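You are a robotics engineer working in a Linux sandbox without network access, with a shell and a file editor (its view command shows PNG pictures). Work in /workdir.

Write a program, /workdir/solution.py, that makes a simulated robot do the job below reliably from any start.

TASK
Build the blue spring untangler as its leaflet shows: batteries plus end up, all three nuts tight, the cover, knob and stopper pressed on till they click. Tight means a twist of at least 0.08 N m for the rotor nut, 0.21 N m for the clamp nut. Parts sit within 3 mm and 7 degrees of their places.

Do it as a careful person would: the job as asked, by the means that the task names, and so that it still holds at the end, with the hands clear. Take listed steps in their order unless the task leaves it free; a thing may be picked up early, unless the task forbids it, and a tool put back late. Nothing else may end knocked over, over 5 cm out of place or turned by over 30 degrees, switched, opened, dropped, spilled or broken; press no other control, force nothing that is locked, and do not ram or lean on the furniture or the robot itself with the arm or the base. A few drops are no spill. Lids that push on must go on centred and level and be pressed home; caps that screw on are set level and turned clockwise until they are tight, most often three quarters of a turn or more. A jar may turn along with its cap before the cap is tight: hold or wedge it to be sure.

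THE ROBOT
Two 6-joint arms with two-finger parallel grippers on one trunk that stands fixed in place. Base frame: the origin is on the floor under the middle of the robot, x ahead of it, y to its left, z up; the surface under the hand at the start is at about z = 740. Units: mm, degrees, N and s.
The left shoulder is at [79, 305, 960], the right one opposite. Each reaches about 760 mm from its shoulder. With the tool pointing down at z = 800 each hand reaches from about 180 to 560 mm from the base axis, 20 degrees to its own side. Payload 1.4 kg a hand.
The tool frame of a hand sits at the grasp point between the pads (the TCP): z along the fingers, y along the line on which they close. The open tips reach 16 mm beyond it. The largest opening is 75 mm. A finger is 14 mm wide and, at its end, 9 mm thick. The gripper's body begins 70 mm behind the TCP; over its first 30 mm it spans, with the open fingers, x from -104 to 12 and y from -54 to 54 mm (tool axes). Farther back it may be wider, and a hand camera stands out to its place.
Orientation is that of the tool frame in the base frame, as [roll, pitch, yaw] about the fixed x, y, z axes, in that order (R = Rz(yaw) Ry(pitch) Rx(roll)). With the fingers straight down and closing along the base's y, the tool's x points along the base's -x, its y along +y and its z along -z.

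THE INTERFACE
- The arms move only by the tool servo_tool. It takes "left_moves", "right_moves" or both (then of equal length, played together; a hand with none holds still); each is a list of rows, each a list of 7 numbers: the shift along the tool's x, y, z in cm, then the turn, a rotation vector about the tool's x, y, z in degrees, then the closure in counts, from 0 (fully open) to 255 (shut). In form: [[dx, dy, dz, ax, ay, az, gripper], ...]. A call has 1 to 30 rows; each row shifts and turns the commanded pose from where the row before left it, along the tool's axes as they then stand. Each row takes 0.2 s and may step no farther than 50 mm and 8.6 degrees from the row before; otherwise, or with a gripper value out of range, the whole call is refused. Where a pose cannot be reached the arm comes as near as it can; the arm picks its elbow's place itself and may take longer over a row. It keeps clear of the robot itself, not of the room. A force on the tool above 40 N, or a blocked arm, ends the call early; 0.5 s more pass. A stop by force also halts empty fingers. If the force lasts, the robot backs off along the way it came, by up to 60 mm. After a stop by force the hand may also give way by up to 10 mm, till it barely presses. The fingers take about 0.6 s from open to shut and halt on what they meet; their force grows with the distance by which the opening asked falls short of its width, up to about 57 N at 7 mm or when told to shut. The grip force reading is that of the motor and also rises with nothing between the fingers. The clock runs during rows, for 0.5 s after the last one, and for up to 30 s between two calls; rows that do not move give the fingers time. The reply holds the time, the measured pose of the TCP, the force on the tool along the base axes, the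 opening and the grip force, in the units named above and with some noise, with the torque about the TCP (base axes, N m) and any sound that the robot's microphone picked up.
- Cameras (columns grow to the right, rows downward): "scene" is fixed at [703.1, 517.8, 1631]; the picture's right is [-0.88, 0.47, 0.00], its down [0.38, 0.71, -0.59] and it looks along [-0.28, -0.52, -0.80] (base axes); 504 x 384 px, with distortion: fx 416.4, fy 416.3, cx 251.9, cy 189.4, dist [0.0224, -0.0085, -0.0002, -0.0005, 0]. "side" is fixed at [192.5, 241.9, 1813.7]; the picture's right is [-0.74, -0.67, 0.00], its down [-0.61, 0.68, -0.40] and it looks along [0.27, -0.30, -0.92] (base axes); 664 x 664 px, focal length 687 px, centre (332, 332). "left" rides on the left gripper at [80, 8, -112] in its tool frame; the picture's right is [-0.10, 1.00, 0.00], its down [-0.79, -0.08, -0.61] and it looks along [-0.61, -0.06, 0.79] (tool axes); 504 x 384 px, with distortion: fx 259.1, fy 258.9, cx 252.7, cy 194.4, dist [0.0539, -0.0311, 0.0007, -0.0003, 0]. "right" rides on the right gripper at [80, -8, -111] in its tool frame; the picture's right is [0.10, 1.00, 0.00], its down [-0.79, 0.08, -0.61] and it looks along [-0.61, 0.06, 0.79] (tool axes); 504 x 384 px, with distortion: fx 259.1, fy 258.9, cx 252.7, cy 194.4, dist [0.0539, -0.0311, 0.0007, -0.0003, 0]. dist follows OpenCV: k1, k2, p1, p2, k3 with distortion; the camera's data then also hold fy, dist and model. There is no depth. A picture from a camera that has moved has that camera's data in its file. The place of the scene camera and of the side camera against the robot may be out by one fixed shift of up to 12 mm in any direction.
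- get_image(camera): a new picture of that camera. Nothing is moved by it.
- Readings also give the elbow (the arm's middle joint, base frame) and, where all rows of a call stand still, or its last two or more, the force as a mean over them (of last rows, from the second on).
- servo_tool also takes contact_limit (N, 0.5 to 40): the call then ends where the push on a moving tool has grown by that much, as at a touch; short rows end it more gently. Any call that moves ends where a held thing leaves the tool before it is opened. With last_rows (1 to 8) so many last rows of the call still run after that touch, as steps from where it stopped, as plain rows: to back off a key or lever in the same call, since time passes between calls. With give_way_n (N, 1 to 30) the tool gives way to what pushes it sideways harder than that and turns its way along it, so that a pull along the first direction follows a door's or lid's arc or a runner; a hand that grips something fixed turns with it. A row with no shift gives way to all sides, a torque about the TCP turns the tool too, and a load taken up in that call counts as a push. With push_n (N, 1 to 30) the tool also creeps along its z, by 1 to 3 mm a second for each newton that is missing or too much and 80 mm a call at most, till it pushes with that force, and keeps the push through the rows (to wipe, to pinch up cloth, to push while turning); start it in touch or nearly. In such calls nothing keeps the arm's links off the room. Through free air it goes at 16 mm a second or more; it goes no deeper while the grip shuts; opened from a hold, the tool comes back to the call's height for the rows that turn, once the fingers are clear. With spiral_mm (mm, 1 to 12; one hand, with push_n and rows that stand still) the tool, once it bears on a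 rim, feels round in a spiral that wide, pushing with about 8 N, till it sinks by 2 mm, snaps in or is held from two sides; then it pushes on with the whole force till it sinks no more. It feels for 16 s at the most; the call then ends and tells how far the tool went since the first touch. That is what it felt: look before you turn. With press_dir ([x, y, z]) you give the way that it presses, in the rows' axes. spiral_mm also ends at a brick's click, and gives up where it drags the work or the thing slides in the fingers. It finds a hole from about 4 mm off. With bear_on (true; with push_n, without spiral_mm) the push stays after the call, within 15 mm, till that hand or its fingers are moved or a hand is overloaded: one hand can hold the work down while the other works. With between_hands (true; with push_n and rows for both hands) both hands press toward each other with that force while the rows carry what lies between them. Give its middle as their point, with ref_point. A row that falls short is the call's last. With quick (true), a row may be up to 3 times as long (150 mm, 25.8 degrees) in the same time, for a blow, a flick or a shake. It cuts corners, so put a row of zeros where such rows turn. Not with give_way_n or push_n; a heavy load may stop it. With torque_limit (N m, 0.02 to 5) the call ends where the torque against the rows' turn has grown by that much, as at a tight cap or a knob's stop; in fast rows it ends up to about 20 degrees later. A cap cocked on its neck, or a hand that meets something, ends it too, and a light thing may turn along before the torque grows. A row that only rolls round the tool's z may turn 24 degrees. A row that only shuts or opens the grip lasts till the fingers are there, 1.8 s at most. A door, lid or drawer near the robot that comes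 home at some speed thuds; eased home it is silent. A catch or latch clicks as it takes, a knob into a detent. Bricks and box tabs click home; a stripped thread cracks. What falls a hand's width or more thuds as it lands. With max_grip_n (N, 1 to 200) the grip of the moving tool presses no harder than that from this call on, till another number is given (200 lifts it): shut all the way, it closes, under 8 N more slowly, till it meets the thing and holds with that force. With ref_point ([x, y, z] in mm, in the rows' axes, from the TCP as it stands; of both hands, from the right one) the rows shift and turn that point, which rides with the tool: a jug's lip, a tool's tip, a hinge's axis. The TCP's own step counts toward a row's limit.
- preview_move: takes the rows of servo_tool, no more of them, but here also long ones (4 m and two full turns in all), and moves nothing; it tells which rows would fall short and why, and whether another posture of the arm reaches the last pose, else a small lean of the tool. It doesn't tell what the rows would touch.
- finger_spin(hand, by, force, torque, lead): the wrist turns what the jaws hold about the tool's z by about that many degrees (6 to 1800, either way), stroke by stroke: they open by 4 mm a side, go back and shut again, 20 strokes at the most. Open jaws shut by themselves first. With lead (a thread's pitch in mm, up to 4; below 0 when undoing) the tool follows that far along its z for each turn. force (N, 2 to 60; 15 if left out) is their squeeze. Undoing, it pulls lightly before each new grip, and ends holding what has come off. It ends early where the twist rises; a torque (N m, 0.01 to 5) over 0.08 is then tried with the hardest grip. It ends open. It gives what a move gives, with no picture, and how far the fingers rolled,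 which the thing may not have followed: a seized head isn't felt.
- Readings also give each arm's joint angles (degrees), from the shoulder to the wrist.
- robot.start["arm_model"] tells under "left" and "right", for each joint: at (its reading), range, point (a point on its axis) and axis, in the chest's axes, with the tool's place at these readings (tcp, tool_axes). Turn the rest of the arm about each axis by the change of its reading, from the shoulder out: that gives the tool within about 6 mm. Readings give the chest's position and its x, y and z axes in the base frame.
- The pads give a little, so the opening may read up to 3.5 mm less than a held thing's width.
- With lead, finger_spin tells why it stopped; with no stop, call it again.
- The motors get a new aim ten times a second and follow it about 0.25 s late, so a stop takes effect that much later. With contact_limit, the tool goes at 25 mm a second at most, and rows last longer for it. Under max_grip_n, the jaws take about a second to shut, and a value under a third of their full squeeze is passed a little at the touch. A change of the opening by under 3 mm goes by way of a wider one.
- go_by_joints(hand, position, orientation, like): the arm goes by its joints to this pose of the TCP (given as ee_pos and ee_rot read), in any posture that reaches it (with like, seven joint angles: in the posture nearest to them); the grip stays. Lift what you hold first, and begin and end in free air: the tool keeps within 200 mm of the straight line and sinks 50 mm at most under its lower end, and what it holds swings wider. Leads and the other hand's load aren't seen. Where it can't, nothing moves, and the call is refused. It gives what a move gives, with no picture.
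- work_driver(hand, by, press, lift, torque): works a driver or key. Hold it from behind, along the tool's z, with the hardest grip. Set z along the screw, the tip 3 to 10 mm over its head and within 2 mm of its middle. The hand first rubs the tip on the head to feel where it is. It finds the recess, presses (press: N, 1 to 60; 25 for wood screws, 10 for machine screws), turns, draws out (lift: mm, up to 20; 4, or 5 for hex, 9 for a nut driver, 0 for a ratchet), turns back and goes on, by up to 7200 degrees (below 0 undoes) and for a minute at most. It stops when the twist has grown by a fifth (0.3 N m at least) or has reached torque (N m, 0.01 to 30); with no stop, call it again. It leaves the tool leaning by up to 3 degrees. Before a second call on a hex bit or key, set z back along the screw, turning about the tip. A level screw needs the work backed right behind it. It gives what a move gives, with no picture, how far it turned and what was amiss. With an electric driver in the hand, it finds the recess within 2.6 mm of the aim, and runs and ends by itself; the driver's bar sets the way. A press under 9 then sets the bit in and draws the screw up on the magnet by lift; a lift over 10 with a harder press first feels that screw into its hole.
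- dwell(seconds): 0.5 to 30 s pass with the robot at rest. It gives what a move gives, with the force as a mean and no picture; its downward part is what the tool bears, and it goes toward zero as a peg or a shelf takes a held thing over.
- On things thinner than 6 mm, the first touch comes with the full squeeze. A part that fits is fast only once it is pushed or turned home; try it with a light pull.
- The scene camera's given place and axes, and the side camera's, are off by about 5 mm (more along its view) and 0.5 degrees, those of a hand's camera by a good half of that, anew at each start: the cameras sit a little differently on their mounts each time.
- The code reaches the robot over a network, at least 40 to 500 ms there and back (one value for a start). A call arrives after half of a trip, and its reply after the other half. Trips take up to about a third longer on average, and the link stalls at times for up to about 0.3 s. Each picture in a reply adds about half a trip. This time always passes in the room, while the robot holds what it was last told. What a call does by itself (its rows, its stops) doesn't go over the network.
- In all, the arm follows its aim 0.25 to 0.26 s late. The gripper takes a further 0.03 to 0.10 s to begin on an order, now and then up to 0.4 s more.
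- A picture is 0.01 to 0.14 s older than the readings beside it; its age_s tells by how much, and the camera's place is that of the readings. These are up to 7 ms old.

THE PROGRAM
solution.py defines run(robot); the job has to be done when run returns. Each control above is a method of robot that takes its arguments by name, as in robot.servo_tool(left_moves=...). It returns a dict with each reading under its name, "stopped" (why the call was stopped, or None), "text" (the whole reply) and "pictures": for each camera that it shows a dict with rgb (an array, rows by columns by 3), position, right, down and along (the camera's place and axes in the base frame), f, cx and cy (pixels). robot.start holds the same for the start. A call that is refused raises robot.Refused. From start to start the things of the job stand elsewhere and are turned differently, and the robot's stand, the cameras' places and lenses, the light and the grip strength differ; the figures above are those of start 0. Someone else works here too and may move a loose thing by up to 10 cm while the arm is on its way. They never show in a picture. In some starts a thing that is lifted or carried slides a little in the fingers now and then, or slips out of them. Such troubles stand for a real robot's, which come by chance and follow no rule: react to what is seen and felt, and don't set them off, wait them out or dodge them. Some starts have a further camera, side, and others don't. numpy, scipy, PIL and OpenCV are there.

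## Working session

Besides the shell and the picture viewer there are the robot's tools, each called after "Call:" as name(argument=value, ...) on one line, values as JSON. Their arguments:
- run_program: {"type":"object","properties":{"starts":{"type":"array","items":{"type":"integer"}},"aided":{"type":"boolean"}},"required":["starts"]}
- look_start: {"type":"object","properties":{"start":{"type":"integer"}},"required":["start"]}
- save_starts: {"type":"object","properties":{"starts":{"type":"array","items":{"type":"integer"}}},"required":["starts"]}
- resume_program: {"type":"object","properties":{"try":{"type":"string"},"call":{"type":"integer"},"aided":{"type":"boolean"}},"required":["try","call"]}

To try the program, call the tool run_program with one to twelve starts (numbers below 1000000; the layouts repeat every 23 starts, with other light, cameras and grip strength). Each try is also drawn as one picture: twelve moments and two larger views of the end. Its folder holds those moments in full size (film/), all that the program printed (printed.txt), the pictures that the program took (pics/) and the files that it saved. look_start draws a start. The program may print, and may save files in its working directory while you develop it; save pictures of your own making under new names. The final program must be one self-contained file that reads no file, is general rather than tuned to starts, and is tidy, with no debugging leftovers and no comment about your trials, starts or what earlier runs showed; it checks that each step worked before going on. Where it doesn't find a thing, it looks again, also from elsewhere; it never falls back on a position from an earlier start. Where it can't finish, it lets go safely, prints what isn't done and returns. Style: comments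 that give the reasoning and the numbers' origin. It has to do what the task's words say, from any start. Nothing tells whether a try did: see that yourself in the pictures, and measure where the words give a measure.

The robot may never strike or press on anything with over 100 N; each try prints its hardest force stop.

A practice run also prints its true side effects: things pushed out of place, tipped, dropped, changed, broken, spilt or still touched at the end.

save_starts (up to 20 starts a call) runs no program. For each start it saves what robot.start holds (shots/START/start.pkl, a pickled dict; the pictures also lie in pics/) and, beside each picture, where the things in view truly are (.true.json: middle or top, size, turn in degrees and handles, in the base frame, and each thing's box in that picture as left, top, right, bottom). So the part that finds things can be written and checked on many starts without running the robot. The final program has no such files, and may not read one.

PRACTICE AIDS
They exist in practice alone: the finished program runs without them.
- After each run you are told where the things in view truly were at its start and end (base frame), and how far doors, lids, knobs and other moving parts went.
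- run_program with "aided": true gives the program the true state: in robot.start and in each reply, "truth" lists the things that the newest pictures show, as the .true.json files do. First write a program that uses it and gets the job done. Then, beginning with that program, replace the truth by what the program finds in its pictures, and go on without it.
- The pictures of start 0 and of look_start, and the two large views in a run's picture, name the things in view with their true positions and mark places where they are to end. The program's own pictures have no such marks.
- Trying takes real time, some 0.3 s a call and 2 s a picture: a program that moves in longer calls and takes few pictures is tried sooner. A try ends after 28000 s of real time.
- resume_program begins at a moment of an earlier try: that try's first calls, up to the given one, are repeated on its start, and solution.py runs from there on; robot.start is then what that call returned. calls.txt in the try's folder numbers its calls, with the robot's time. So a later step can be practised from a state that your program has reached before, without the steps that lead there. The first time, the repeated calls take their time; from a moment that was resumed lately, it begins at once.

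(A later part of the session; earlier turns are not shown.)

```bash
cd /workdir && cat -n src/7_finding.py
```

```text
     1	
     2	
     3	# ---------------------------------------------------------------- finding the parts
     4	
     5	def ramp(x, none, full):
     6	    return np.clip((x - none) / (full - none), 0, 1)
     7	
     8	
     9	def colours(rgb, grey, table):
    10	    """How well each pixel fits each of the kit's colours, from 0 to 1; the masks show grey fingers and the table.
    11	
    12	    Logarithms of red and blue over green don't change with the light. Hues and least strengths are those
    13	    measured on the parts; wood has hue -45 and strength 0.3. Where the table shines it is as grey as a part,
    14	    so a grey part must also stand out from the table round it.
    15	    """
    16	    def split(picture):
    17	        log = np.log(picture + np.float32(10))
    18	        return log[..., ::2] - log[..., 1:2], log.mean(2)
    19	
    20	    bare = np.where(table[..., None], rgb, np.median(rgb[table], 0).astype(np.uint8))[::4, ::4]
    21	    tint, light = split(cv2.GaussianBlur(rgb.astype(np.float32), (0, 0), 0.7))
    22	    usual_tint, usual_light = split(cv2.resize(cv2.medianBlur(bare.copy(), 37), rgb.shape[1::-1]))
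    23	    light, odd, tint = light - usual_light, norm(tint - usual_tint), tint - np.median(tint[grey], 0)
    24	    hue, strength = np.degrees(np.arctan2(tint[..., 1], tint[..., 0])), norm(tint)
    25	    paint = {name: ramp(np.abs(wrap(hue - middle)), 1.6 * wide, wide) * ramp(strength, 0.6 * least, least)
    26	             for name, middle, wide, least in (('red', -6, 17, 0.6), ('green', -142, 25, 0.4), ('yellow', -74, 13, 0.7),
    27	                                               ('purple', 63, 25, 0.35), ('wood', -48, 25, 0.18))}
    28	    steel = ramp(strength, 0.3, 0.2) * ramp(tint[..., 0] - tint[..., 1], 0.3, 0.15) * ramp(np.hypot(light / 0.35, odd / 0.17), 0.5, 1)
    29	    return dict(paint, steel=steel, dark=steel * ramp(light, 0.3, 0), light=steel * ramp(light, -0.2, 0.2))
    30	
    31	
    32	def headings(kind, rest, step):
    33	    """The turns about the vertical that give a part in this rest another look."""
    34	    if lean(rest) % 170 > 10:
    35	        return range(0, 180 if kind is PEG else 360, step)
    36	    return range(0, 360 // kind.fold, step) if kind.fold else [0]
    37	
    38	
    39	class Finder(Workshop):
    40	    """Finds parts by their colour and outline in one picture, and proves them by their edges in several.
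    41	
    42	    A part seen clearly scores over 0.7 and one in poor light over 0.55; shadows, sheen and parts taken for
    43	    other parts mostly stay under 0.55. So a middling score counts only once no better has turned up.
    44	    """
    45	
    46	    GRID = np.dstack(np.meshgrid(np.arange(*AREA[:2], 2.0), np.arange(*AREA[2:], 2.0), [15.0]))
    47	    SURE, LIKELY, WORTH_A_LOOK = 0.66, 0.53, 0.42
    48	
    49	    def grid(self):
    50	        return move(self.room, self.GRID)
    51	
    52	    def prepare(self, view):
    53	        """Give a picture what the finder needs: the camera's place in the base's frame, and the colours."""
    54	        view.place, to_camera = inv(self.belief.base()) @ view.T, inv(view.T)
    55	        view.hidden = view.outline(union([arm.mesh() for arm in self.arms] + [SLAB]).at(to_camera), 4)
    56	        grey = view.outline(fingers(view.arm.width).at(to_camera @ view.arm.tool().T)) > 0
    57	        P = move(inv(view.place), self.grid())
    58	        view.grid = view.pixel(P)
    59	        view.near = (P[..., 2] > 50) & (norm(P) < 520) & view.free(view.grid.reshape(-1, 2)).reshape(P.shape[:2])
    60	        table = np.zeros_like(view.hidden)
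    61	        table[tuple(view.grid[view.near].astype(int).T[::-1])] = 1
    62	        table = cv2.dilate(table, np.ones((5, 5))) > view.outline(union([BASE, LEAFLET.at(self.leaflet)]).at(inv(view.place)))
    63	        view.paint = colours(view.rgb, grey, table | (table.sum() < 100))
    64	        return view
    65	
    66	    def stage(self, views):
    67	        """Note in each picture what is known to stand in it, and mark the pixels where that might pass for a part.
    68	
    69	        The base's blue and the tray pass for none (0), the plate only for light ones (1), the rest for any (2).
    70	        """
    71	        meshes = [BASE, FURNITURE.at(self.room), LEAFLET.at(self.leaflet)] + [part.kind.mesh.at(part.T) for part in self.parts]
    72	        marks = [2 * (BASE.tone < 1), 2 * (FURNITURE.V[FURNITURE.F, 0].max(1) > TRAY[1]), 2]
    73	        marks += [2 - (part.kind is PLATE) for part in self.parts]
    74	        scenery, marks = union(meshes), np.concatenate([np.full(len(mesh.F), mark) for mesh, mark in zip(meshes, marks)])
    75	        for view in views:
    76	            seen = scenery.at(inv(view.place))
    77	            view.scene, view.marks = Scene(seen), 2 * view.hidden + view.outline(seen, 2, marks)
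    78	
    79	    @staticmethod
    80	    def unexplained(view, kind):
    81	        """The paint of this kind's colour, where nothing that is known accounts for it."""
    82	        return np.float32(np.where(view.marks > (kind.colour not in ('light', 'steel')), 0.15, view.paint[kind.colour]))
    83	
    84	    def find_leaflet(self, views):
    85	        """Its foot is where wood gives way to paper; it stands within 25 mm and 8 degrees of its usual place."""
    86	        poses = np.array([LEAFLET_PLACE @ shift(x, 0, 0) @ Rz(yaw) for x in range(-26, 27, 2) for yaw in np.arange(-8, 8.1, 0.5)])
    87	        along, wood, paper = np.arange(-240, 241, 4.0), 0, 0
    88	        foot = np.outer(along, [0, 1, 0, 0]) + [0, 0, 0, 1]
    89	        for view in views:
    90	            before, on = (view.pixel(np.einsum('nij,kj->nki', inv(view.place) @ poses, foot + offset)[..., :3])
    91	                          for offset in ([-3, 0, 0, 0], [1.2, 0, 3, 0]))
    92	            seen = sample(view.paint['wood'], before) * view.free(on.reshape(-1, 2)).reshape(len(poses), -1).all(0)
    93	            wood, paper = wood + seen, paper + seen * sample(view.paint['light'], on)
    94	        k = np.argmax(paper[:, np.abs(along) < 185].sum(1))
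    95	        y = max(range(-20, 21, 2), key=lambda y: (paper - 0.4 * wood)[k, np.abs(along - y) < 214].sum() - abs(y) / 100)
    96	        self.leaflet = poses[k] @ shift(0, y, 0)
    97	
    98	    def patches(self, view, kind):
    99	        """Unexplained patches of the kind's colour and about its size: how promising each is, and its cell of the grid."""
   100	        flat, size = sample(self.unexplained(view, kind), view.grid), (kind.radius + kind.height / 2) / 6
   101	        blob = (cv2.GaussianBlur(flat, (0, 0), size) - cv2.GaussianBlur(flat, (0, 0), 2.2 * size)) * view.near
   102	        peaks = np.argwhere((blob > 0.12) & (blob == cv2.dilate(blob, np.ones((int(3 * size) | 1,) * 2))))
   103	        far = norm(self.GRID[tuple(peaks.T)] - move(inv(self.room), view.place[:3, 3]))
   104	        return sorted(zip(blob[tuple(peaks.T)] - far / 1500, map(tuple, peaks)))[-4:]
   105	
   106	    @staticmethod
   107	    def match(view, paint, kind, rest, pixel, floor):
   108	        """How well the outline of a part that lies so fits the paint near this pixel, and its pose where it does best."""
   109	        def lying(pixel):
   110	            ray = view.rays(pixel)[0] @ view.place[:3, :3].T
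   111	            at = view.place[:3, 3] + ray * (floor + move(rest, kind.middle)[2] - view.place[2, 3]) / min(ray[2], -0.1)
   112	            return shift(*at[:2], floor) @ rest
   113	
   114	        mask = view.outline(kind.mesh.at(inv(view.place) @ lying(pixel)), values=2 - kind.painted(rest))
   115	        u, v, w, h = cv2.boundingRect(mask)
   116	        if min(w, h) < 3 or not (mask == 1).any():
   117	            return 0, rest
   118	        mask, reach = np.pad(mask[v:v + h, u:u + w], 3), 4 + max(w, h) // 3
   119	        inside, ring = mask == 1, cv2.dilate(mask, np.ones((7, 7))) * (mask == 0) > 0
   120	        window = cv2.getRectSubPix(paint, (w + 6 + 2 * reach, h + 6 + 2 * reach), (u + (w - 1) / 2, v + (h - 1) / 2))
   121	        score = cv2.matchTemplate(window, np.float32(inside / inside.sum() - 0.8 * ring / ring.sum()), cv2.TM_CCORR)
   122	        _, best, _, offset = cv2.minMaxLoc(score)
   123	        return best, lying(pixel + offset - reach)
   124	
   125	    @staticmethod
   126	    def showing(view, part):
   127	        """The share of the part's painted faces that is in sight, and how much of that has the right colour."""
   128	        kind, T = part.kind, inv(view.place) @ part.T
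   129	        P = move(T, kind.middle + (kind.points[::1 + len(kind.points) // 80] - kind.middle) * 0.85)
   130	        if P[:, 2].min() < 30 or norm(P[0]) > 520:
   131	            return 0, 0
   132	        face, far = Scene(kind.mesh.at(T)).cast(P)
   133	        painted = (face >= 0) & kind.painted(part.T)[face]
   134	        clear = painted & view.free(view.pixel(P)) & (view.scene.cast(P)[1] > far - 0.01)
   135	        return (clear.sum() / painted.sum(), sample(view.paint[kind.colour], view.pixel(P[clear])[None]).mean()) if clear.any() else (0, 0)
   136	
   137	    def verify(self, kind, T, views, reach=0):
   138	        """Move a part to where its edges fit all these views best; with reach (px), from farther off.
   139	
   140	        Returns the evidence, which grows with the edges found and so tells like poses apart, the score, and the part.
   141	        """
   142	        belief, middle, seen = Belief('part', 'camera'), shift(*move(T, kind.middle)), []
   143	        tilt = 5 if kind in self.fallen else 0.7
   144	        belief.reset('part', middle, spread((5, 5, 4 if len(views) > 1 else 1), (tilt, tilt, 8)))
   145	
   146	        def predict():
   147	            return belief['camera'].inv() @ belief['part'] @ (inv(middle) @ T)
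   148	
   149	        for view in views:
   150	            belief.reset('camera', view.place, spread(1.5, 0.35))
   151	            expected, doubt = predict().T, belief.doubt(predict())
   152	            start = best_shift(view, kind.mesh, expected, reach, view.scene) if reach else None
   153	            fit = Fit(view, kind.mesh, expected, doubt, view.scene, start, step=2.0)
   154	            seen.append((fit.proof * min(self.showing(view, Part(kind, view.place @ fit.T))[1] + 0.4, 1), fit.count))
   155	            if fit.share > 0.5:
   156	                belief.learn(predict, fit, doubt)
   157	        score, count = np.array(seen).T
   158	        # standing is by far the likeliest way to lie
   159	        return ((score - 0.45 - 0.06 * (lean(T) > 10) - 0.06 * (lean(T) > 150)) @ count, score @ count ** 0.5 / (np.sum(count ** 0.5) + 1),
   160	                Part(kind, belief.value['part'] @ inv(middle) @ T))
   161	
   162	    def prove(self, kind, view, cell, views):
   163	        """The score and the pose of a part of this kind at this cell of a view, by it and the three nearest other views."""
   164	        def best(trials, count):
   165	            return sorted(trials, key=lambda trial: -trial[0])[:count]
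   166	
   167	        paint, P = self.unexplained(view, kind), move(inv(view.place) @ self.room, self.GRID[cell])
   168	        floor = max(move(view.place, P * min(view.scene.cast(P[None])[1][0], 2))[2], 0)
   169	        matches = [max((self.match(view, paint, kind, Rz(yaw) @ rest, view.grid[cell], floor) for yaw in headings(kind, rest, 30)),
   170	                       key=lambda match: match[0]) for rest in (kind.rests if kind in self.fallen else kind.usual)]
   171	        least = max(0.25, max(score for score, _ in matches) - 0.2)
   172	        trials = [self.verify(kind, T, [view], 6) for score, T in matches if score > least and floor < HOUSING + 30]
   173	        trials = [trial for trial in best(trials, 2) if trial[1] > 0.35]
   174	        if not trials:
   175	            return 0, None
   176	        for _, _, part in list(trials):
   177	            middle = shift(*part.middle())
   178	            trials += [self.verify(kind, middle @ Rz(yaw) @ inv(middle) @ part.T, [view])
   179	                       for yaw in headings(kind, part.T, 18 if lean(part.T) % 170 < 10 else 180)[1:]]
   180	        part = best(trials, 1)[0][2]
   181	        others = [other for other in sorted(views, key=lambda other: norm(other.place[:3, 3] - part.middle()))
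   182	                  if other is not view and self.showing(other, part)[0] > 0.7][:3]
   183	        return best([self.verify(kind, part.T, [view] + others, 5) for _, _, part in best(trials, 4)], 1)[0][1:]
   184	
   185	    def ground(self, part):
   186	        """Set the part down exactly on what is under it, if it rests nearly so; whether it could be there at all."""
   187	        kind, others = part.kind, [other for other in self.parts if other is not part]
   188	        clouds = [self.HULL, move(self.room, self.STORES)] + [other.points() for other in others]
   189	        clouds = [P[norm(P[:, :2] - part.middle()[:2]) < 70] for P in clouds]
   190	        rest = max(kind.rests, key=lambda rest: rest[2, :3] @ part.T[2, :3])
   191	        turn = part.T[:3, :3] @ rest[:3, :3].T
   192	        if lean(turn) < 4:
   193	            low, footprint = part.points()[:, 2].min(), cKDTree(part.points()[:, :2])
   194	            tops = [P[footprint.query(P[:, :2])[0] < 1.5, 2].max(initial=0) for P in clouds]
   195	            floor = max([0] + [top for top in tops if top < low + 5])
   196	            if floor > low - 6:
   197	                part.T = shift(*part.middle()[:2], floor) @ Rz(bearing(turn[:, 0])) @ rest
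   198	        inner, P = move(part.T, kind.middle + (kind.points - kind.middle) * 0.7), np.vstack(clouds)
   199	        apart = all(norm(other.middle() - part.middle()) > min(kind.radius, 12) for other in others)
   200	        return apart and (not len(P) or np.mean(cKDTree(P).query(inner)[0] < 2) < 0.15)
   201	
   202	    def find(self, fresh, views):
   203	        """Add the missing parts that the fresh views show; returns the doubtful ones.
   204	
   205	        The plate comes first, since others may stand on it, and then the most promising.
   206	        """
   207	        self.stage(views)
   208	        patches = [(*patch, kind, view) for view in fresh for kind in self.missing() for patch in self.patches(view, kind)]
   209	        doubtful = []
   210	        for _, cell, kind, view in sorted(patches, key=lambda patch: -patch[0] - (patch[2] is PLATE)):
   211	            if kind in self.missing() and view.marks[tuple(view.grid[cell].astype(int)[::-1])] < 2:
   212	                score, part = self.prove(kind, view, cell, views)
   213	                if score > self.SURE and self.ground(part):
   214	                    self.parts.append(part)
   215	                    self.stage(views)
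   216	                elif score > self.WORTH_A_LOOK:
   217	                    doubtful.append((score, part))
   218	        for part in self.parts:
   219	            if not part.fitted:
   220	                self.ground(part)
   221	        return doubtful
   222	
   223	    def visit(self, points, elevations, distances, views):
   224	        """A picture of these points (base's frame), from a side that the views don't show, by the arm better placed."""
   225	        points, best = move(self.belief.base(), points), (np.inf, None, None)
   226	        sights = [points.mean(0) - view.T[:3, 3] for view in views]
   227	        for arm in sorted(self.arms, key=lambda arm: norm(points.mean(0) - shoulder(arm.side))):
   228	            cost, q = self.vantage(arm, points, elevations, distances, [x for x in sights if norm(x) < 380], worst=best[0])
   229	            best = best if q is None else (cost, q, arm)
   230	        _, q, arm = best
   231	        if arm is None:
   232	            raise Setback('there is no place to look from')
   233	        arm.opening = 75
   234	        self.travel(arm, q)
   235	        view = arm.view()
   236	        self.see_base(view)
   237	        return self.prepare(view)
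   238	
   239	    def accept(self, doubtful, least):
   240	        for score, part in sorted(doubtful, key=lambda trial: -trial[0]):
   241	            if score > least and part.kind in self.missing() and self.ground(part):
   242	                self.parts.append(part)
   243	
   244	    def search(self, views, near=None):
   245	        """Look about until no part is missing: closely at doubtful things, else where one is likeliest to be yet.
   246	
   247	        That is where little has been seen, and near the place where one went missing. After a while, a part
   248	        may also have been knocked over.
   249	        """
   250	        cells, fresh, doubtful, looked = self.grid()[2::5, 2::5].reshape(-1, 3), views, [], []
   251	        hope = 1.0 * (cKDTree(move(inv(self.belief.base()), self.obstacles(parts=[]))).query(cells)[0] > 14) * (cells[:, 0] < 205)
   252	        hope[(cells[:, 0] > self.leaflet[0, 3]) & (np.abs(cells[:, 1] - self.leaflet[1, 3]) < 200)] = 0
   253	        if near is not None:
   254	            hope = 0.02 * hope + np.exp(-(norm(cells[:, :2] - near[:2]) / 90) ** 2)
   255	        for turn in range(36):
   256	            if turn == (16 if near is None else 4):
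   257	                self.fallen, fresh = self.fallen + self.missing(), views
   258	            doubtful += self.find(fresh, views)
   259	            self.accept(doubtful, max(self.SURE - 0.013 * turn, self.LIKELY))
   260	            if not self.missing():
   261	                return
   262	            for view in fresh:
   263	                P = move(inv(view.place), cells)
   264	                seen = view.near[2::5, 2::5].ravel().copy()
   265	                seen[seen] = view.scene.cast(P[seen])[1] > 0.98
   266	                hope *= 1 - 0.85 * seen * ramp(norm(P), 520, 330)
   267	            score, part = max(((score, part) for score, part in doubtful if part.kind in self.missing() and self.ground(part)
   268	                               and sum(norm(part.middle() - point) < 20 for point in looked) < 2),
   269	                              key=lambda trial: trial[0], default=(0, None))
   270	            if part and (score > self.LIKELY or turn % 3 == 2):
   271	                points, distances = part.points()[::12], (180, 230, 290)
   272	            else:
   273	                heap = cv2.GaussianBlur(hope.reshape(self.GRID[2::5, 2::5].shape[:2]), (0, 0), 4, borderType=cv2.BORDER_CONSTANT)
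   274	                close = norm(cells - cells[np.argmax(heap)]) < 75
   275	                points = cells[close][np.argsort(-hope[close])[:60:2]]
   276	                distances, hope = (250, 310, 370), hope * np.where(close, 0.6, 1)
   277	            looked.append(points.mean(0))
   278	            try:
   279	                fresh = [self.visit(points, (60, 45, 75), distances, views)]
   280	            except Setback:
   281	                fresh = []
   282	            views = views[-13:] + fresh
   283	        raise Hopeless('not to be found: ' + ', '.join(kind.name for kind in self.missing()))
   284	
   285	    def inspect(self, part):
   286	        """Find a loose part anew in close pictures from two sides, and any that these show to have left their places."""
   287	        views = []
   288	        for elevations in ((55, 40), (35, 50)):
   289	            views.append(self.visit(part.points()[::12], elevations, (170, 220, 280, 340), views))
   290	        self.stage(views)
   291	        for other in list(self.parts):
   292	            colour = [share for sight, share in (self.showing(view, other) for view in views) if sight > 0.8]
   293	            if other is part or not other.fitted and colour and max(colour) < 0.15:
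   294	                self.parts.remove(other)
   295	        self.stage(views)
   296	        again = self.verify(part.kind, part.T, views, 6)[1:]
   297	        self.accept([trial for trial in self.find(views, views) + [again] if norm(trial[1].middle() - part.middle()) < 12],
   298	                    self.LIKELY)
   299	        if self.missing():
   300	            self.search(views, part.middle())
   301	        return min((other for other in self.parts if other.kind is part.kind and not other.fitted),
   302	                   key=lambda other: norm(other.middle() - part.middle()))
   303	
   304	    def survey(self):
   305	        self.find_base()
   306	        views = [view for arm in self.arms for view in self.calibrate(arm, self.prepare)]
   307	        self.find_leaflet(views)
   308	        self.search(views)
   309	        self.surveyed = True
```

```bash
cd /workdir && cat dev/hooks.py dev/cfg.py dev/run1.py build.sh ed.py; cat dev/res.py; cat mock.py
```

```text
# ================================================================ development only
import pickle, time, os, traceback, sys
np.set_printoptions(precision=1, suppress=True, linewidth=200)
LOG = open('log.txt', 'a', buffering=1)
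STATE = dict(calls=0, pics=0, job=None, t=0, depth=0, truth={})
def log(*a): print(f"{STATE['calls']:4d} {STATE['t']:5.0f}s" + ' ' * STATE['depth'], *a, file=LOG)
_init = Setback.__init__
def setback_init(self, *a): _init(self, *a); log('SETBACK', *a)
Setback.__init__ = setback_init
def six(x): return np.r_[x[:3], np.degrees(x[3:])]
def where(T): return f"{T[:3, 3]} lean {lean(T):.1f} yaw {bearing(T[:, 0]):.1f}"
class Spy:
    def __init__(s, robot): s.r, s.start, s.Refused = robot, robot.start, robot.Refused
    def __getattr__(s, name):
        def call(**k):
            try: r = getattr(s.r, name)(**k)
            except s.r.Refused as e:
                log('REFUSED', name, e); raise
            STATE['calls'] += 1; STATE['t'] = r.get('time_s', STATE['t']); STATE['pics'] += name == 'get_image'
            if name == 'get_image': STATE['seen'] = r.get('truth')
            keys = set(k for k in r)
            extra = [l for l in r['text'].split('\n') if l.split(':')[0] not in keys and l.strip() and name != 'get_image']
            if extra or r.get('stopped'): log('  text:', r.get('stopped'), extra)
            if STATE['t'] > STATE.get('limit', 1e9): raise TimeoutError('time limit')
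            for k2 in r:
                if k2 not in s.start and 'mean' not in k2 and 'stops so far' not in k2 and k2 not in ('truth', 'taken') and 'allow' not in k2: log('  key:', k2, r[k2])
            return r
        return call
def overlay(view, mesh, T, others, name, k=3):
    uv = view.pixel(move(T, mesh.V)); lo = np.clip(uv.min(0) - 25, 0, view.size - 30).astype(int); hi = np.clip(uv.max(0) + 25, lo + 30, view.size).astype(int)
    k = int(np.clip(520 // (hi - lo).max(), 1, 5))
    im = cv2.resize((255 * (view.rgb[lo[1]:hi[1], lo[0]:hi[0]] / 255.) ** .7).astype('uint8'), None, fx=k, fy=k, interpolation=cv2.INTER_CUBIC)[..., ::-1].copy()
    e = Edges(view, mesh, T, others, 2.5)
    for (u, v), o in zip(view.pixel(move(T, e.P)) - lo, e.sign == 0): cv2.circle(im, (int(((u + .5) * k - .5) * 16), int(((v + .5) * k - .5) * 16)), 11, (0, 255, 0) if o else (0, 0, 255), -1, cv2.LINE_AA, 4)
    os.makedirs('fits', exist_ok=True); cv2.imwrite(f'fits/{name}.jpg', im[::-1, ::-1], [cv2.IMWRITE_JPEG_QUALITY, 92])
_observe = Workshop.observe
def observe(self, view, mesh, anchor, others, *a, **k):
    before = (view.arm.camera(view.q).inv() @ anchor()); sd = six(np.sqrt(np.diag(self.belief.doubt(before)))); scene = Scene(union(others).at(inv(view.arm.camera(view.q).T)))
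    fit = _observe(self, view, mesh, anchor, others, *a, **k)
    name = 'base' if len(mesh.V) > 600 else 'fingers' if mesh.tone[0] < 0 else 'part'
    if fit.count:
        log(f"  {view.arm.hand[0]} {name} {'ok ' if fit.good else 'BAD'} sh {fit.share:.2f} pr {fit.proof:.2f} n {fit.count} d {norm(fit.T[:3, 3]):.0f} dx {six(untwist(inv(before.T) @ fit.T))} sd {sd}" + (f" -> {where(self.placed())}" + told(self, self.focus) if name == 'part' else ''))
        if name == 'part' or not fit.good or STATE['pics'] < 10: overlay(view, mesh, fit.T, scene, f"{STATE['calls']:04d}_{name}")
    if name != 'fingers':
        with open('views.pkl', 'ab') as f: pickle.dump((STATE['calls'], STATE['pics'], view.arm.hand, name, fit.good, inv(self.belief.base()) @ view.T, self.focus and (self.focus.kind.name, self.focus.T, bool(self.holder)), view.arm.width, view.q), f)
    return fit
Workshop.observe = observe
def traced(cls, name, after=None):
    f = getattr(cls, name)
    def g(self, *a, **k):
        d = [x.kind.name if hasattr(x, 'kind') else x.hand if isinstance(x, Arm) else round(float(x), 1) if np.isscalar(x) and not isinstance(x, str) else '' for x in a]
        if not after: log(name, *d)
        STATE['depth'] += 1
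        try: r = f(self, *a, **k)
        finally: STATE['depth'] -= 1
        if after: log(name, *d, after(self, r, *a))
        return r
    setattr(cls, name, g)
def carry_text(c):
    if c is None: return 'NONE'
    T = c.start @ c.G; U = c.end @ c.G; f = lambda T: f"{bearing(-T[:3, 0]):.0f}/{math.degrees(math.asin(-T[2, 0])):.0f}"
    return f"{c.arm.hand} cost {c.cost:.0f} {f(T)}>{f(U)} open {c.opening:.0f}/{c.release:.0f} tcp {c.G[:3, 3]}"
for n in ('inspect', 'take', 'insert', 'align', 'press', 'let_go', 'watch', 'calibrate', 'screw', 'survey', 'recover', 'set_down', 'check', 'search', 'do', 'confirm', 'shift_aside', 'put_away', 'make_room', 'pull_base', 'finish'):
    if hasattr(Job, n): traced(Job, n)
traced(Job, 'plan', lambda s, r, *a: f"{r[0].kind.name} {carry_text(r[1])} final {r[2]} cpu {time.process_time():.0f}")
for n in ('bear',): traced(Job, n, lambda s, r, *a: f"{where(s.placed())} w {s.holder.width} F {s.holder.reply[s.holder.hand + '_wrist_force']}")
traced(Job, 'travel', lambda s, r, arm, q, *a: f"{q} miss {arm.miss(q):.1f}")
traced(Job, 'park', lambda *a: '')
traced(Job, 'hauling', lambda s, r, way: f"{way} {carry_text(r)}")
_pull = Arm.pull
def pull(s, way):
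    send = s.send; start = s.tool().T
    def logged(*a, **k):
        send(*a, **k); log(f"  pull {(s.tool().T - start)[:3, 3]} F {s.reply[s.hand + '_wrist_force']} w {s.width}")
    s.send = logged
    try: _pull(s, way)
    finally: del s.send
Arm.pull = pull
_shift_aside = Job.shift_aside
def shift_aside(s, part, carry): log('  aside', carry_text(carry), carry and (inv(s.belief.base()) @ carry.end)[:3, 3]); return _shift_aside(s, part, carry)
Job.shift_aside = shift_aside
_grip = Arm.grip
def grip(s, opening, squeeze=200, then=()):
    _grip(s, opening, squeeze, then)
    if not len(then): log(f"grip {opening:.0f} w {s.width} force {s.reply[s.hand + '_grasp_force']}")
Arm.grip = grip
_settle = Arm.settle
def settle(self, q, *a, **k):
    c = STATE['calls']; _settle(self, q, *a, **k); log(f"  settle calls {STATE['calls'] - c} miss {self.miss(q):.1f} sag {np.round(self.sag * 10)}")
Arm.settle = settle
KN = {'battery cell': CELL, 'beater peg': PEG, 'spacer ring': SPACER, 'beater rotor': ROTOR, 'untangler drum': DRUM, 'outlet chute': SLIDE, 'spring cup': BIN, 'drum plate': PLATE, 'feed hopper': HOPPER, 'battery cover': COVER, 'speed knob': DIAL, 'rotor nut': ROTOR_NUT, 'clamp nut': CLAMP_NUT}
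KINDS_BY_NAME = {k.name: k for k in (*KN.values(), STOPPER, HANDLE)}
def true_pose(t):
    k = KN[t['name']]; R = Rz(t['yaw'] + (0 if k is CLAMP_NUT else 90))
    if t['tilt'] > 10: return shift(*t['centre'][:2], 740) @ R @ k.rests[1]
    return shift(*t['centre'][:2], t['foot_top_z'][0]) @ R
def true_base(B): return shift(535.4 if B[0, 3] < 560 else 585.4, round((B[1, 3] - 54.5) / 50) * 50 + 54.5, 740)
def told(job, part):
    seen = [t for t in STATE.get('seen') or [] if KN.get(t['name']) is part.kind]
    if not seen: return ''
    TB = job.room @ inv(true_base(job.world(job.room))); t = min(seen, key=lambda t: norm(move(TB, t['centre']) - part.middle()))
    return f" | err {part.middle() - move(TB, t['centre'])} true tilt {t['tilt']} yaw {wrap(t['yaw'] + 90):.0f}"
_prepare = Finder.prepare
def prepare(self, v):
    with open('survey.pkl', 'ab') as f: pickle.dump((STATE['pics'], v.arm.hand, inv(self.belief.base()) @ v.T, v.arm.tool().T, v.T, self.belief.base()), f)
    return _prepare(self, v)
Finder.prepare = prepare
_prove = Finder.prove
def prove(self, *a):
    score, part = _prove(self, *a)
    if score > .42: log(f'  prove {part.kind.name} {score:.2f} {where(part.T)}' + told(self, part))
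    return score, part
Finder.prove = prove
_enough = Wrench.enough
def enough(self, twists):
    ok = _enough(self, twists)
    if STATE.get('hard'): ok = len(twists) == 17 and ok
    if ok or len(twists) == 17: log('  twists', ok, *twists, 'grip', self.arm.reply[self.arm.hand + '_grasp_force'])
    return ok
Wrench.enough = enough
traced(Wrench, 'measure', lambda s, r: f"height {s.height:.2f} base {bearing(s.shop.room[:, 0]):.1f}")
traced(Wrench, 'run_down'); traced(Wrench, 'tighten')
traced(Job, 'swing', lambda s, r, st: f"{r[0].hand} {r[3][0]}>{r[3][-1]} open {r[2]} tilt {-math.degrees(math.asin(r[1][2, 0])):.0f} cpu {time.process_time():.0f}")
def felt(self, arm, seat):
    r, h = arm.reply, arm.hand; lag = backward(arm.side, arm.aim) - arm.q; x = untwist(arm.aim @ inv(forward(arm.side, arm.q)))
    log(f"  felt w {arm.width} grip {r[h + '_grasp_force']} F {r[h + '_wrist_force']} tq {r[h + '_ft_torque']} lag {np.round(lag * 100).astype(int)} turn {math.degrees(x[5]):.2f} at {bearing(arm.tool().T[:, 1]) - 90:.1f} z {self.height(seat):.1f}")
Job.felt = felt
class Saver(pickle.Pickler):
    def persistent_id(s, o):
        if isinstance(o, Spy): return 'robot'
        if isinstance(o, Kind): return o.name
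        if isinstance(o, type) and o.__name__ in globals() and globals()[o.__name__] is o and o.__module__ == Job.__module__: return 'class ' + o.__name__
def save(job, tag):
    with open(f"state_{STATE['calls']:04d}_{tag}.pkl", 'wb') as f: Saver(f).dump((job, STATE['calls']))
def load(path, robot):
    class Loader(pickle.Unpickler):
        def persistent_load(s, p): return robot if p == 'robot' else globals()[p[6:]] if p.startswith('class ') else KINDS_BY_NAME[p]
    job, STATE['calls'] = Loader(open(path, 'rb')).load(); return job

LIMIT, FAILS, RECHECK = 4300, 4, (122, 127, 136)

_persist = Job.persist
def persist(self, task, done, tries):
    def logged():
        try: task()
        except ValueError: log(traceback.format_exc()[-700:]); raise
    return _persist(self, logged, done, min(tries, FAILS + 2))
Job.persist = persist
_do = Job.do
def do(job, step):
    k = job.steps.index(step); save(job, step.kind.name.replace(' ', '_'))
    log('STEP', k, step.kind.name, f'cpu {time.process_time():.0f}')
    try:
        _do(job, step)
        if k == 14 and STATE['start'] in RECHECK: log('RECHECK'); step.tight = False; job.screw(step)
    except (Hopeless, Setback) as e:
        log('SKIPPED', repr(e)); print('SKIPPED', repr(e)); job.upset = True; STATE['skips'] = STATE.get('skips', 0) + 1
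        if STATE['skips'] > 2 or 'found' in str(e): raise Hopeless('too many')
Job.do = do
_run = run
def run(robot):
    robot = Spy(robot); job = Job(robot); STATE['limit'] = LIMIT
    STATE['start'] = int(os.getcwd().split('start')[-1].split('_')[0])
    try:
        try: job.build()
        except Hopeless as e: print('Giving up:', e)
        job.finish()
    except Exception as e:
        log(traceback.format_exc()[-900:]); print(repr(e))
    save(job, 'end')
    import resource
    print('cpu', round(time.process_time()), STATE['calls'], STATE['pics'], 'MB', resource.getrusage(0).ru_maxrss // 1024)
#!/bin/sh
# ./build.sh [dev files...]
cd /workdir; cat src/*.py "$@" > solution.py; python3 -c "import ast;ast.parse(open('solution.py').read())"
def sub(path, old, new, count=1):
    import glob
    path=glob.glob(f'/workdir/src/{path}*')[0] if len(path)<3 else path
    s=open(path).read(); assert old in s, (path, old[:70]); open(path,'w').write(s.replace(old,new,count))
def between(path, a, b, new):
    import glob
    path=glob.glob(f'/workdir/src/{path}*')[0] if len(path)<3 else path
    s=open(path).read(); i=s.index(a); j=s.index(b,i) if b else len(s); open(path,'w').write(s[:i]+new+s[j:])

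_send = Arm.send
def send(s, way, *a, **k):
    try: _send(s, way, *a, **k)
    finally:
        if STATE.get('loud'):
            T = forward(s.side, s.q); want = STATE['loud'](s)
            log(f"    send {len(way)} off {(T - want)[:3, 3]} w {s.width} F {s.reply[s.hand + '_wrist_force']} lag {np.round((way[-1] - s.q) * 10)}")
Arm.send = send
_strokes = Wrench.strokes
def strokes(w, n):
    def want(arm):
        P = w.postures(w.turns); return forward(arm.side, P[np.argmin(norm(P - arm.q))] - getattr(w, 'nosag', 0))
    STATE['loud'] = want
    try: return _strokes(w, n)
    finally: STATE['loud'] = None
Wrench.strokes = strokes
def run(robot):
    robot = Spy(robot); job = load(RESUME, robot); STATE['limit'] = 1e9; STATE['start'] = 0
    for arm in job.arms: arm.note(robot.start)
    try:
        for k in STEPS: job.do(job.steps[k])
    except Exception as e: log(traceback.format_exc()[-900:]); print(repr(e))
    save(job, 'end')
"""whole logic against a perfect robot, vision stubbed"""
import os,sys,time,pickle,glob,traceback
for f in sorted(glob.glob('src/*.py')): exec(compile(open(f).read(),f,'exec'))
np.set_printoptions(precision=1,suppress=True,linewidth=170)
L=pickle.load(open('layouts.pkl','rb'))
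KN={'battery cell':CELL,'beater peg':PEG,'spacer ring':SPACER,'beater rotor':ROTOR,'untangler drum':DRUM,'outlet chute':SLIDE,'spring cup':BIN,'drum plate':PLATE,'feed hopper':HOPPER,'battery cover':COVER,'speed knob':DIAL,'rotor nut':ROTOR_NUT,'clamp nut':CLAMP_NUT}
def true_base(s):
    x,y=L[s][0][:2,3];return shift(535.4 if x<560 else 585.4,round((y-8-54.5)/50)*50+54.5,740)
def true_pose(t):
    k=KN[t['name']];R=Rz(t['yaw']+(0 if k is CLAMP_NUT else 90))
    if t['tilt']>10: return shift(*t['centre'][:2],740)@R@k.rests[1]
    return shift(*t['centre'][:2],t['foot_top_z'][0])@R
class Robot:
    class Refused(Exception): pass
    def __init__(s,n):
        s.start=pickle.load(open(f'shots/{n}/start.pkl','rb')); s.t=0; s.T={h:Arm.reading(type('x',(),dict(hand=h)),s.start) for h in ('left','right')}
        s.lens={h:inv(s.T[h])@camera_pose(s.start['pictures'][h]) for h in s.T}; s.w=dict(left=75,right=75); s.thing=0; s.heard=None; s.calls=0; s.tq=0
    def reply(s):
        r=dict(stopped=None,text='',heard=s.heard,time_s=s.t); s.calls+=1
        for h,T in s.T.items(): r.update({h+'_ee_pos':T[:3,3],h+'_ee_rot':Rotation.from_matrix(T[:3,:3]).as_euler('xyz',degrees=True),h+'_width':s.w[h],h+'_ft_torque':[0,0,s.tq]})
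        return r
    def servo_tool(s,max_grip_n=200,**k):
        for name,rows in k.items():
            h=name[:-6]; assert 0<len(rows)<=30
            for r in rows:
                assert norm(np.array(r[:3]))<=5 and norm(np.array(r[3:6]))<=8.6 and 0<=r[6]<=255, r
                s.T[h]=s.T[h]@twist(np.r_[np.array(r[:3])*10,np.radians(r[3:6])]); s.w[h]=s.thing if r[6]==255 else 75*(1-r[6]/255)
            s.t+=.2*len(rows)+.8
        return s.reply()
    def go_by_joints(s,hand,position,orientation,like):
        s.T[hand]=pose(Rotation.from_euler('xyz',orientation,degrees=True).as_matrix(),position); s.t+=1.2; return s.reply()
    def get_image(s,camera):
        p=dict(s.start['pictures'][camera]); s.t+=.5
        if camera in s.T: T=s.T[camera]@s.lens[camera]; p.update(position=T[:3,3],right=T[:3,0],down=T[:3,1],along=T[:3,2])
        return dict(pictures={camera:p})
class F: good=True; count=100; proof=share=.8
Arm.STIFFNESS=Arm.STIFFNESS*1e3
Workshop.observe=lambda *a,**k: F
Finder.prepare=lambda s,v: v
def wrapm(cls,name,before=None,after=None):
    f=getattr(cls,name)
    def g(self,*a,**k):
        if before: before(self,*a)
        r=f(self,*a,**k)
        if after: after(self,*a)
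        return r
    setattr(cls,name,g)
wrapm(Job,'take',lambda s,p,c: setattr(s.robot,'thing',c.width-1))
wrapm(Job,'pull_base',lambda s: (setattr(s.robot,'thing',45),print(' pull_base')))
wrapm(Wrench,'grip',lambda s,*a: setattr(s.shop.robot,'thing',s.step.kind.widths[0]-1))
wrapm(Wrench,'tighten',lambda s: setattr(s.shop.robot,'tq',.45))
wrapm(Job,'press',lambda s,*a: setattr(s.robot,'heard','snap'),lambda s,*a: setattr(s.robot,'heard',None))
def ins(s,step,seat):
    pass
wrapm(Job,'insert',None,ins)
_b=Job.bear
def bear(s,T,*a):
    _b(s,T,*a)
    for st in s.steps:
        if st.kind is s.focus.kind and norm((T-st.seat)[:2,3])<5 and not st.part: _b(s,up(st.seat[2,3]-T[2,3]+7*bool(st.pitch))@T,[1,1])
Job.bear=bear
def setd(s,T,o): s._p=s.focus
def setd2(s,T,o):
    if lean(s._p.T)<10: s._p.T=shift(*s._p.T[:3,3])@Rz(bearing(s._p.T[:,0]))
wrapm(Job,'set_down',setd,setd2)
def inspect(s,part):
    views=[]
    for e in ((55,40),(35,50)): views.append(s.visit(part.points()[::12],e,(170,220,280,340),views))
    return part
Finder.inspect=inspect
_i=Setback.__init__
Setback.__init__=lambda s,*a:(_i(s,*a),print('  SETBACK',*a,[f.name for f in traceback.extract_stack()[-6:-1]],flush=True))[0]
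def persist(self,task,done,tries,_p=Job.persist):
    def t():
        try: task()
        except ValueError: traceback.print_exc(); raise
    return _p(self,t,done,tries)
Job.persist=persist
for n in map(int,sys.argv[1:]):
    r=Robot(n); B=true_base(n); t0=time.time()
    def survey(s):
        s.belief.reset('base',B,spread(1,.1)); s.parts=[Part(KN[t['name']],inv(B)@true_pose(t)) for t in L[n][1]]+[Part(STOPPER,shift(-200,-370,0))]; s.surveyed=True
    Finder.survey=survey; Job.spot_base=lambda *a: None
    run(r); print(n,f'sim {r.t:.0f}s calls {r.calls} cpu {time.time()-t0:.0f}',flush=True)
```

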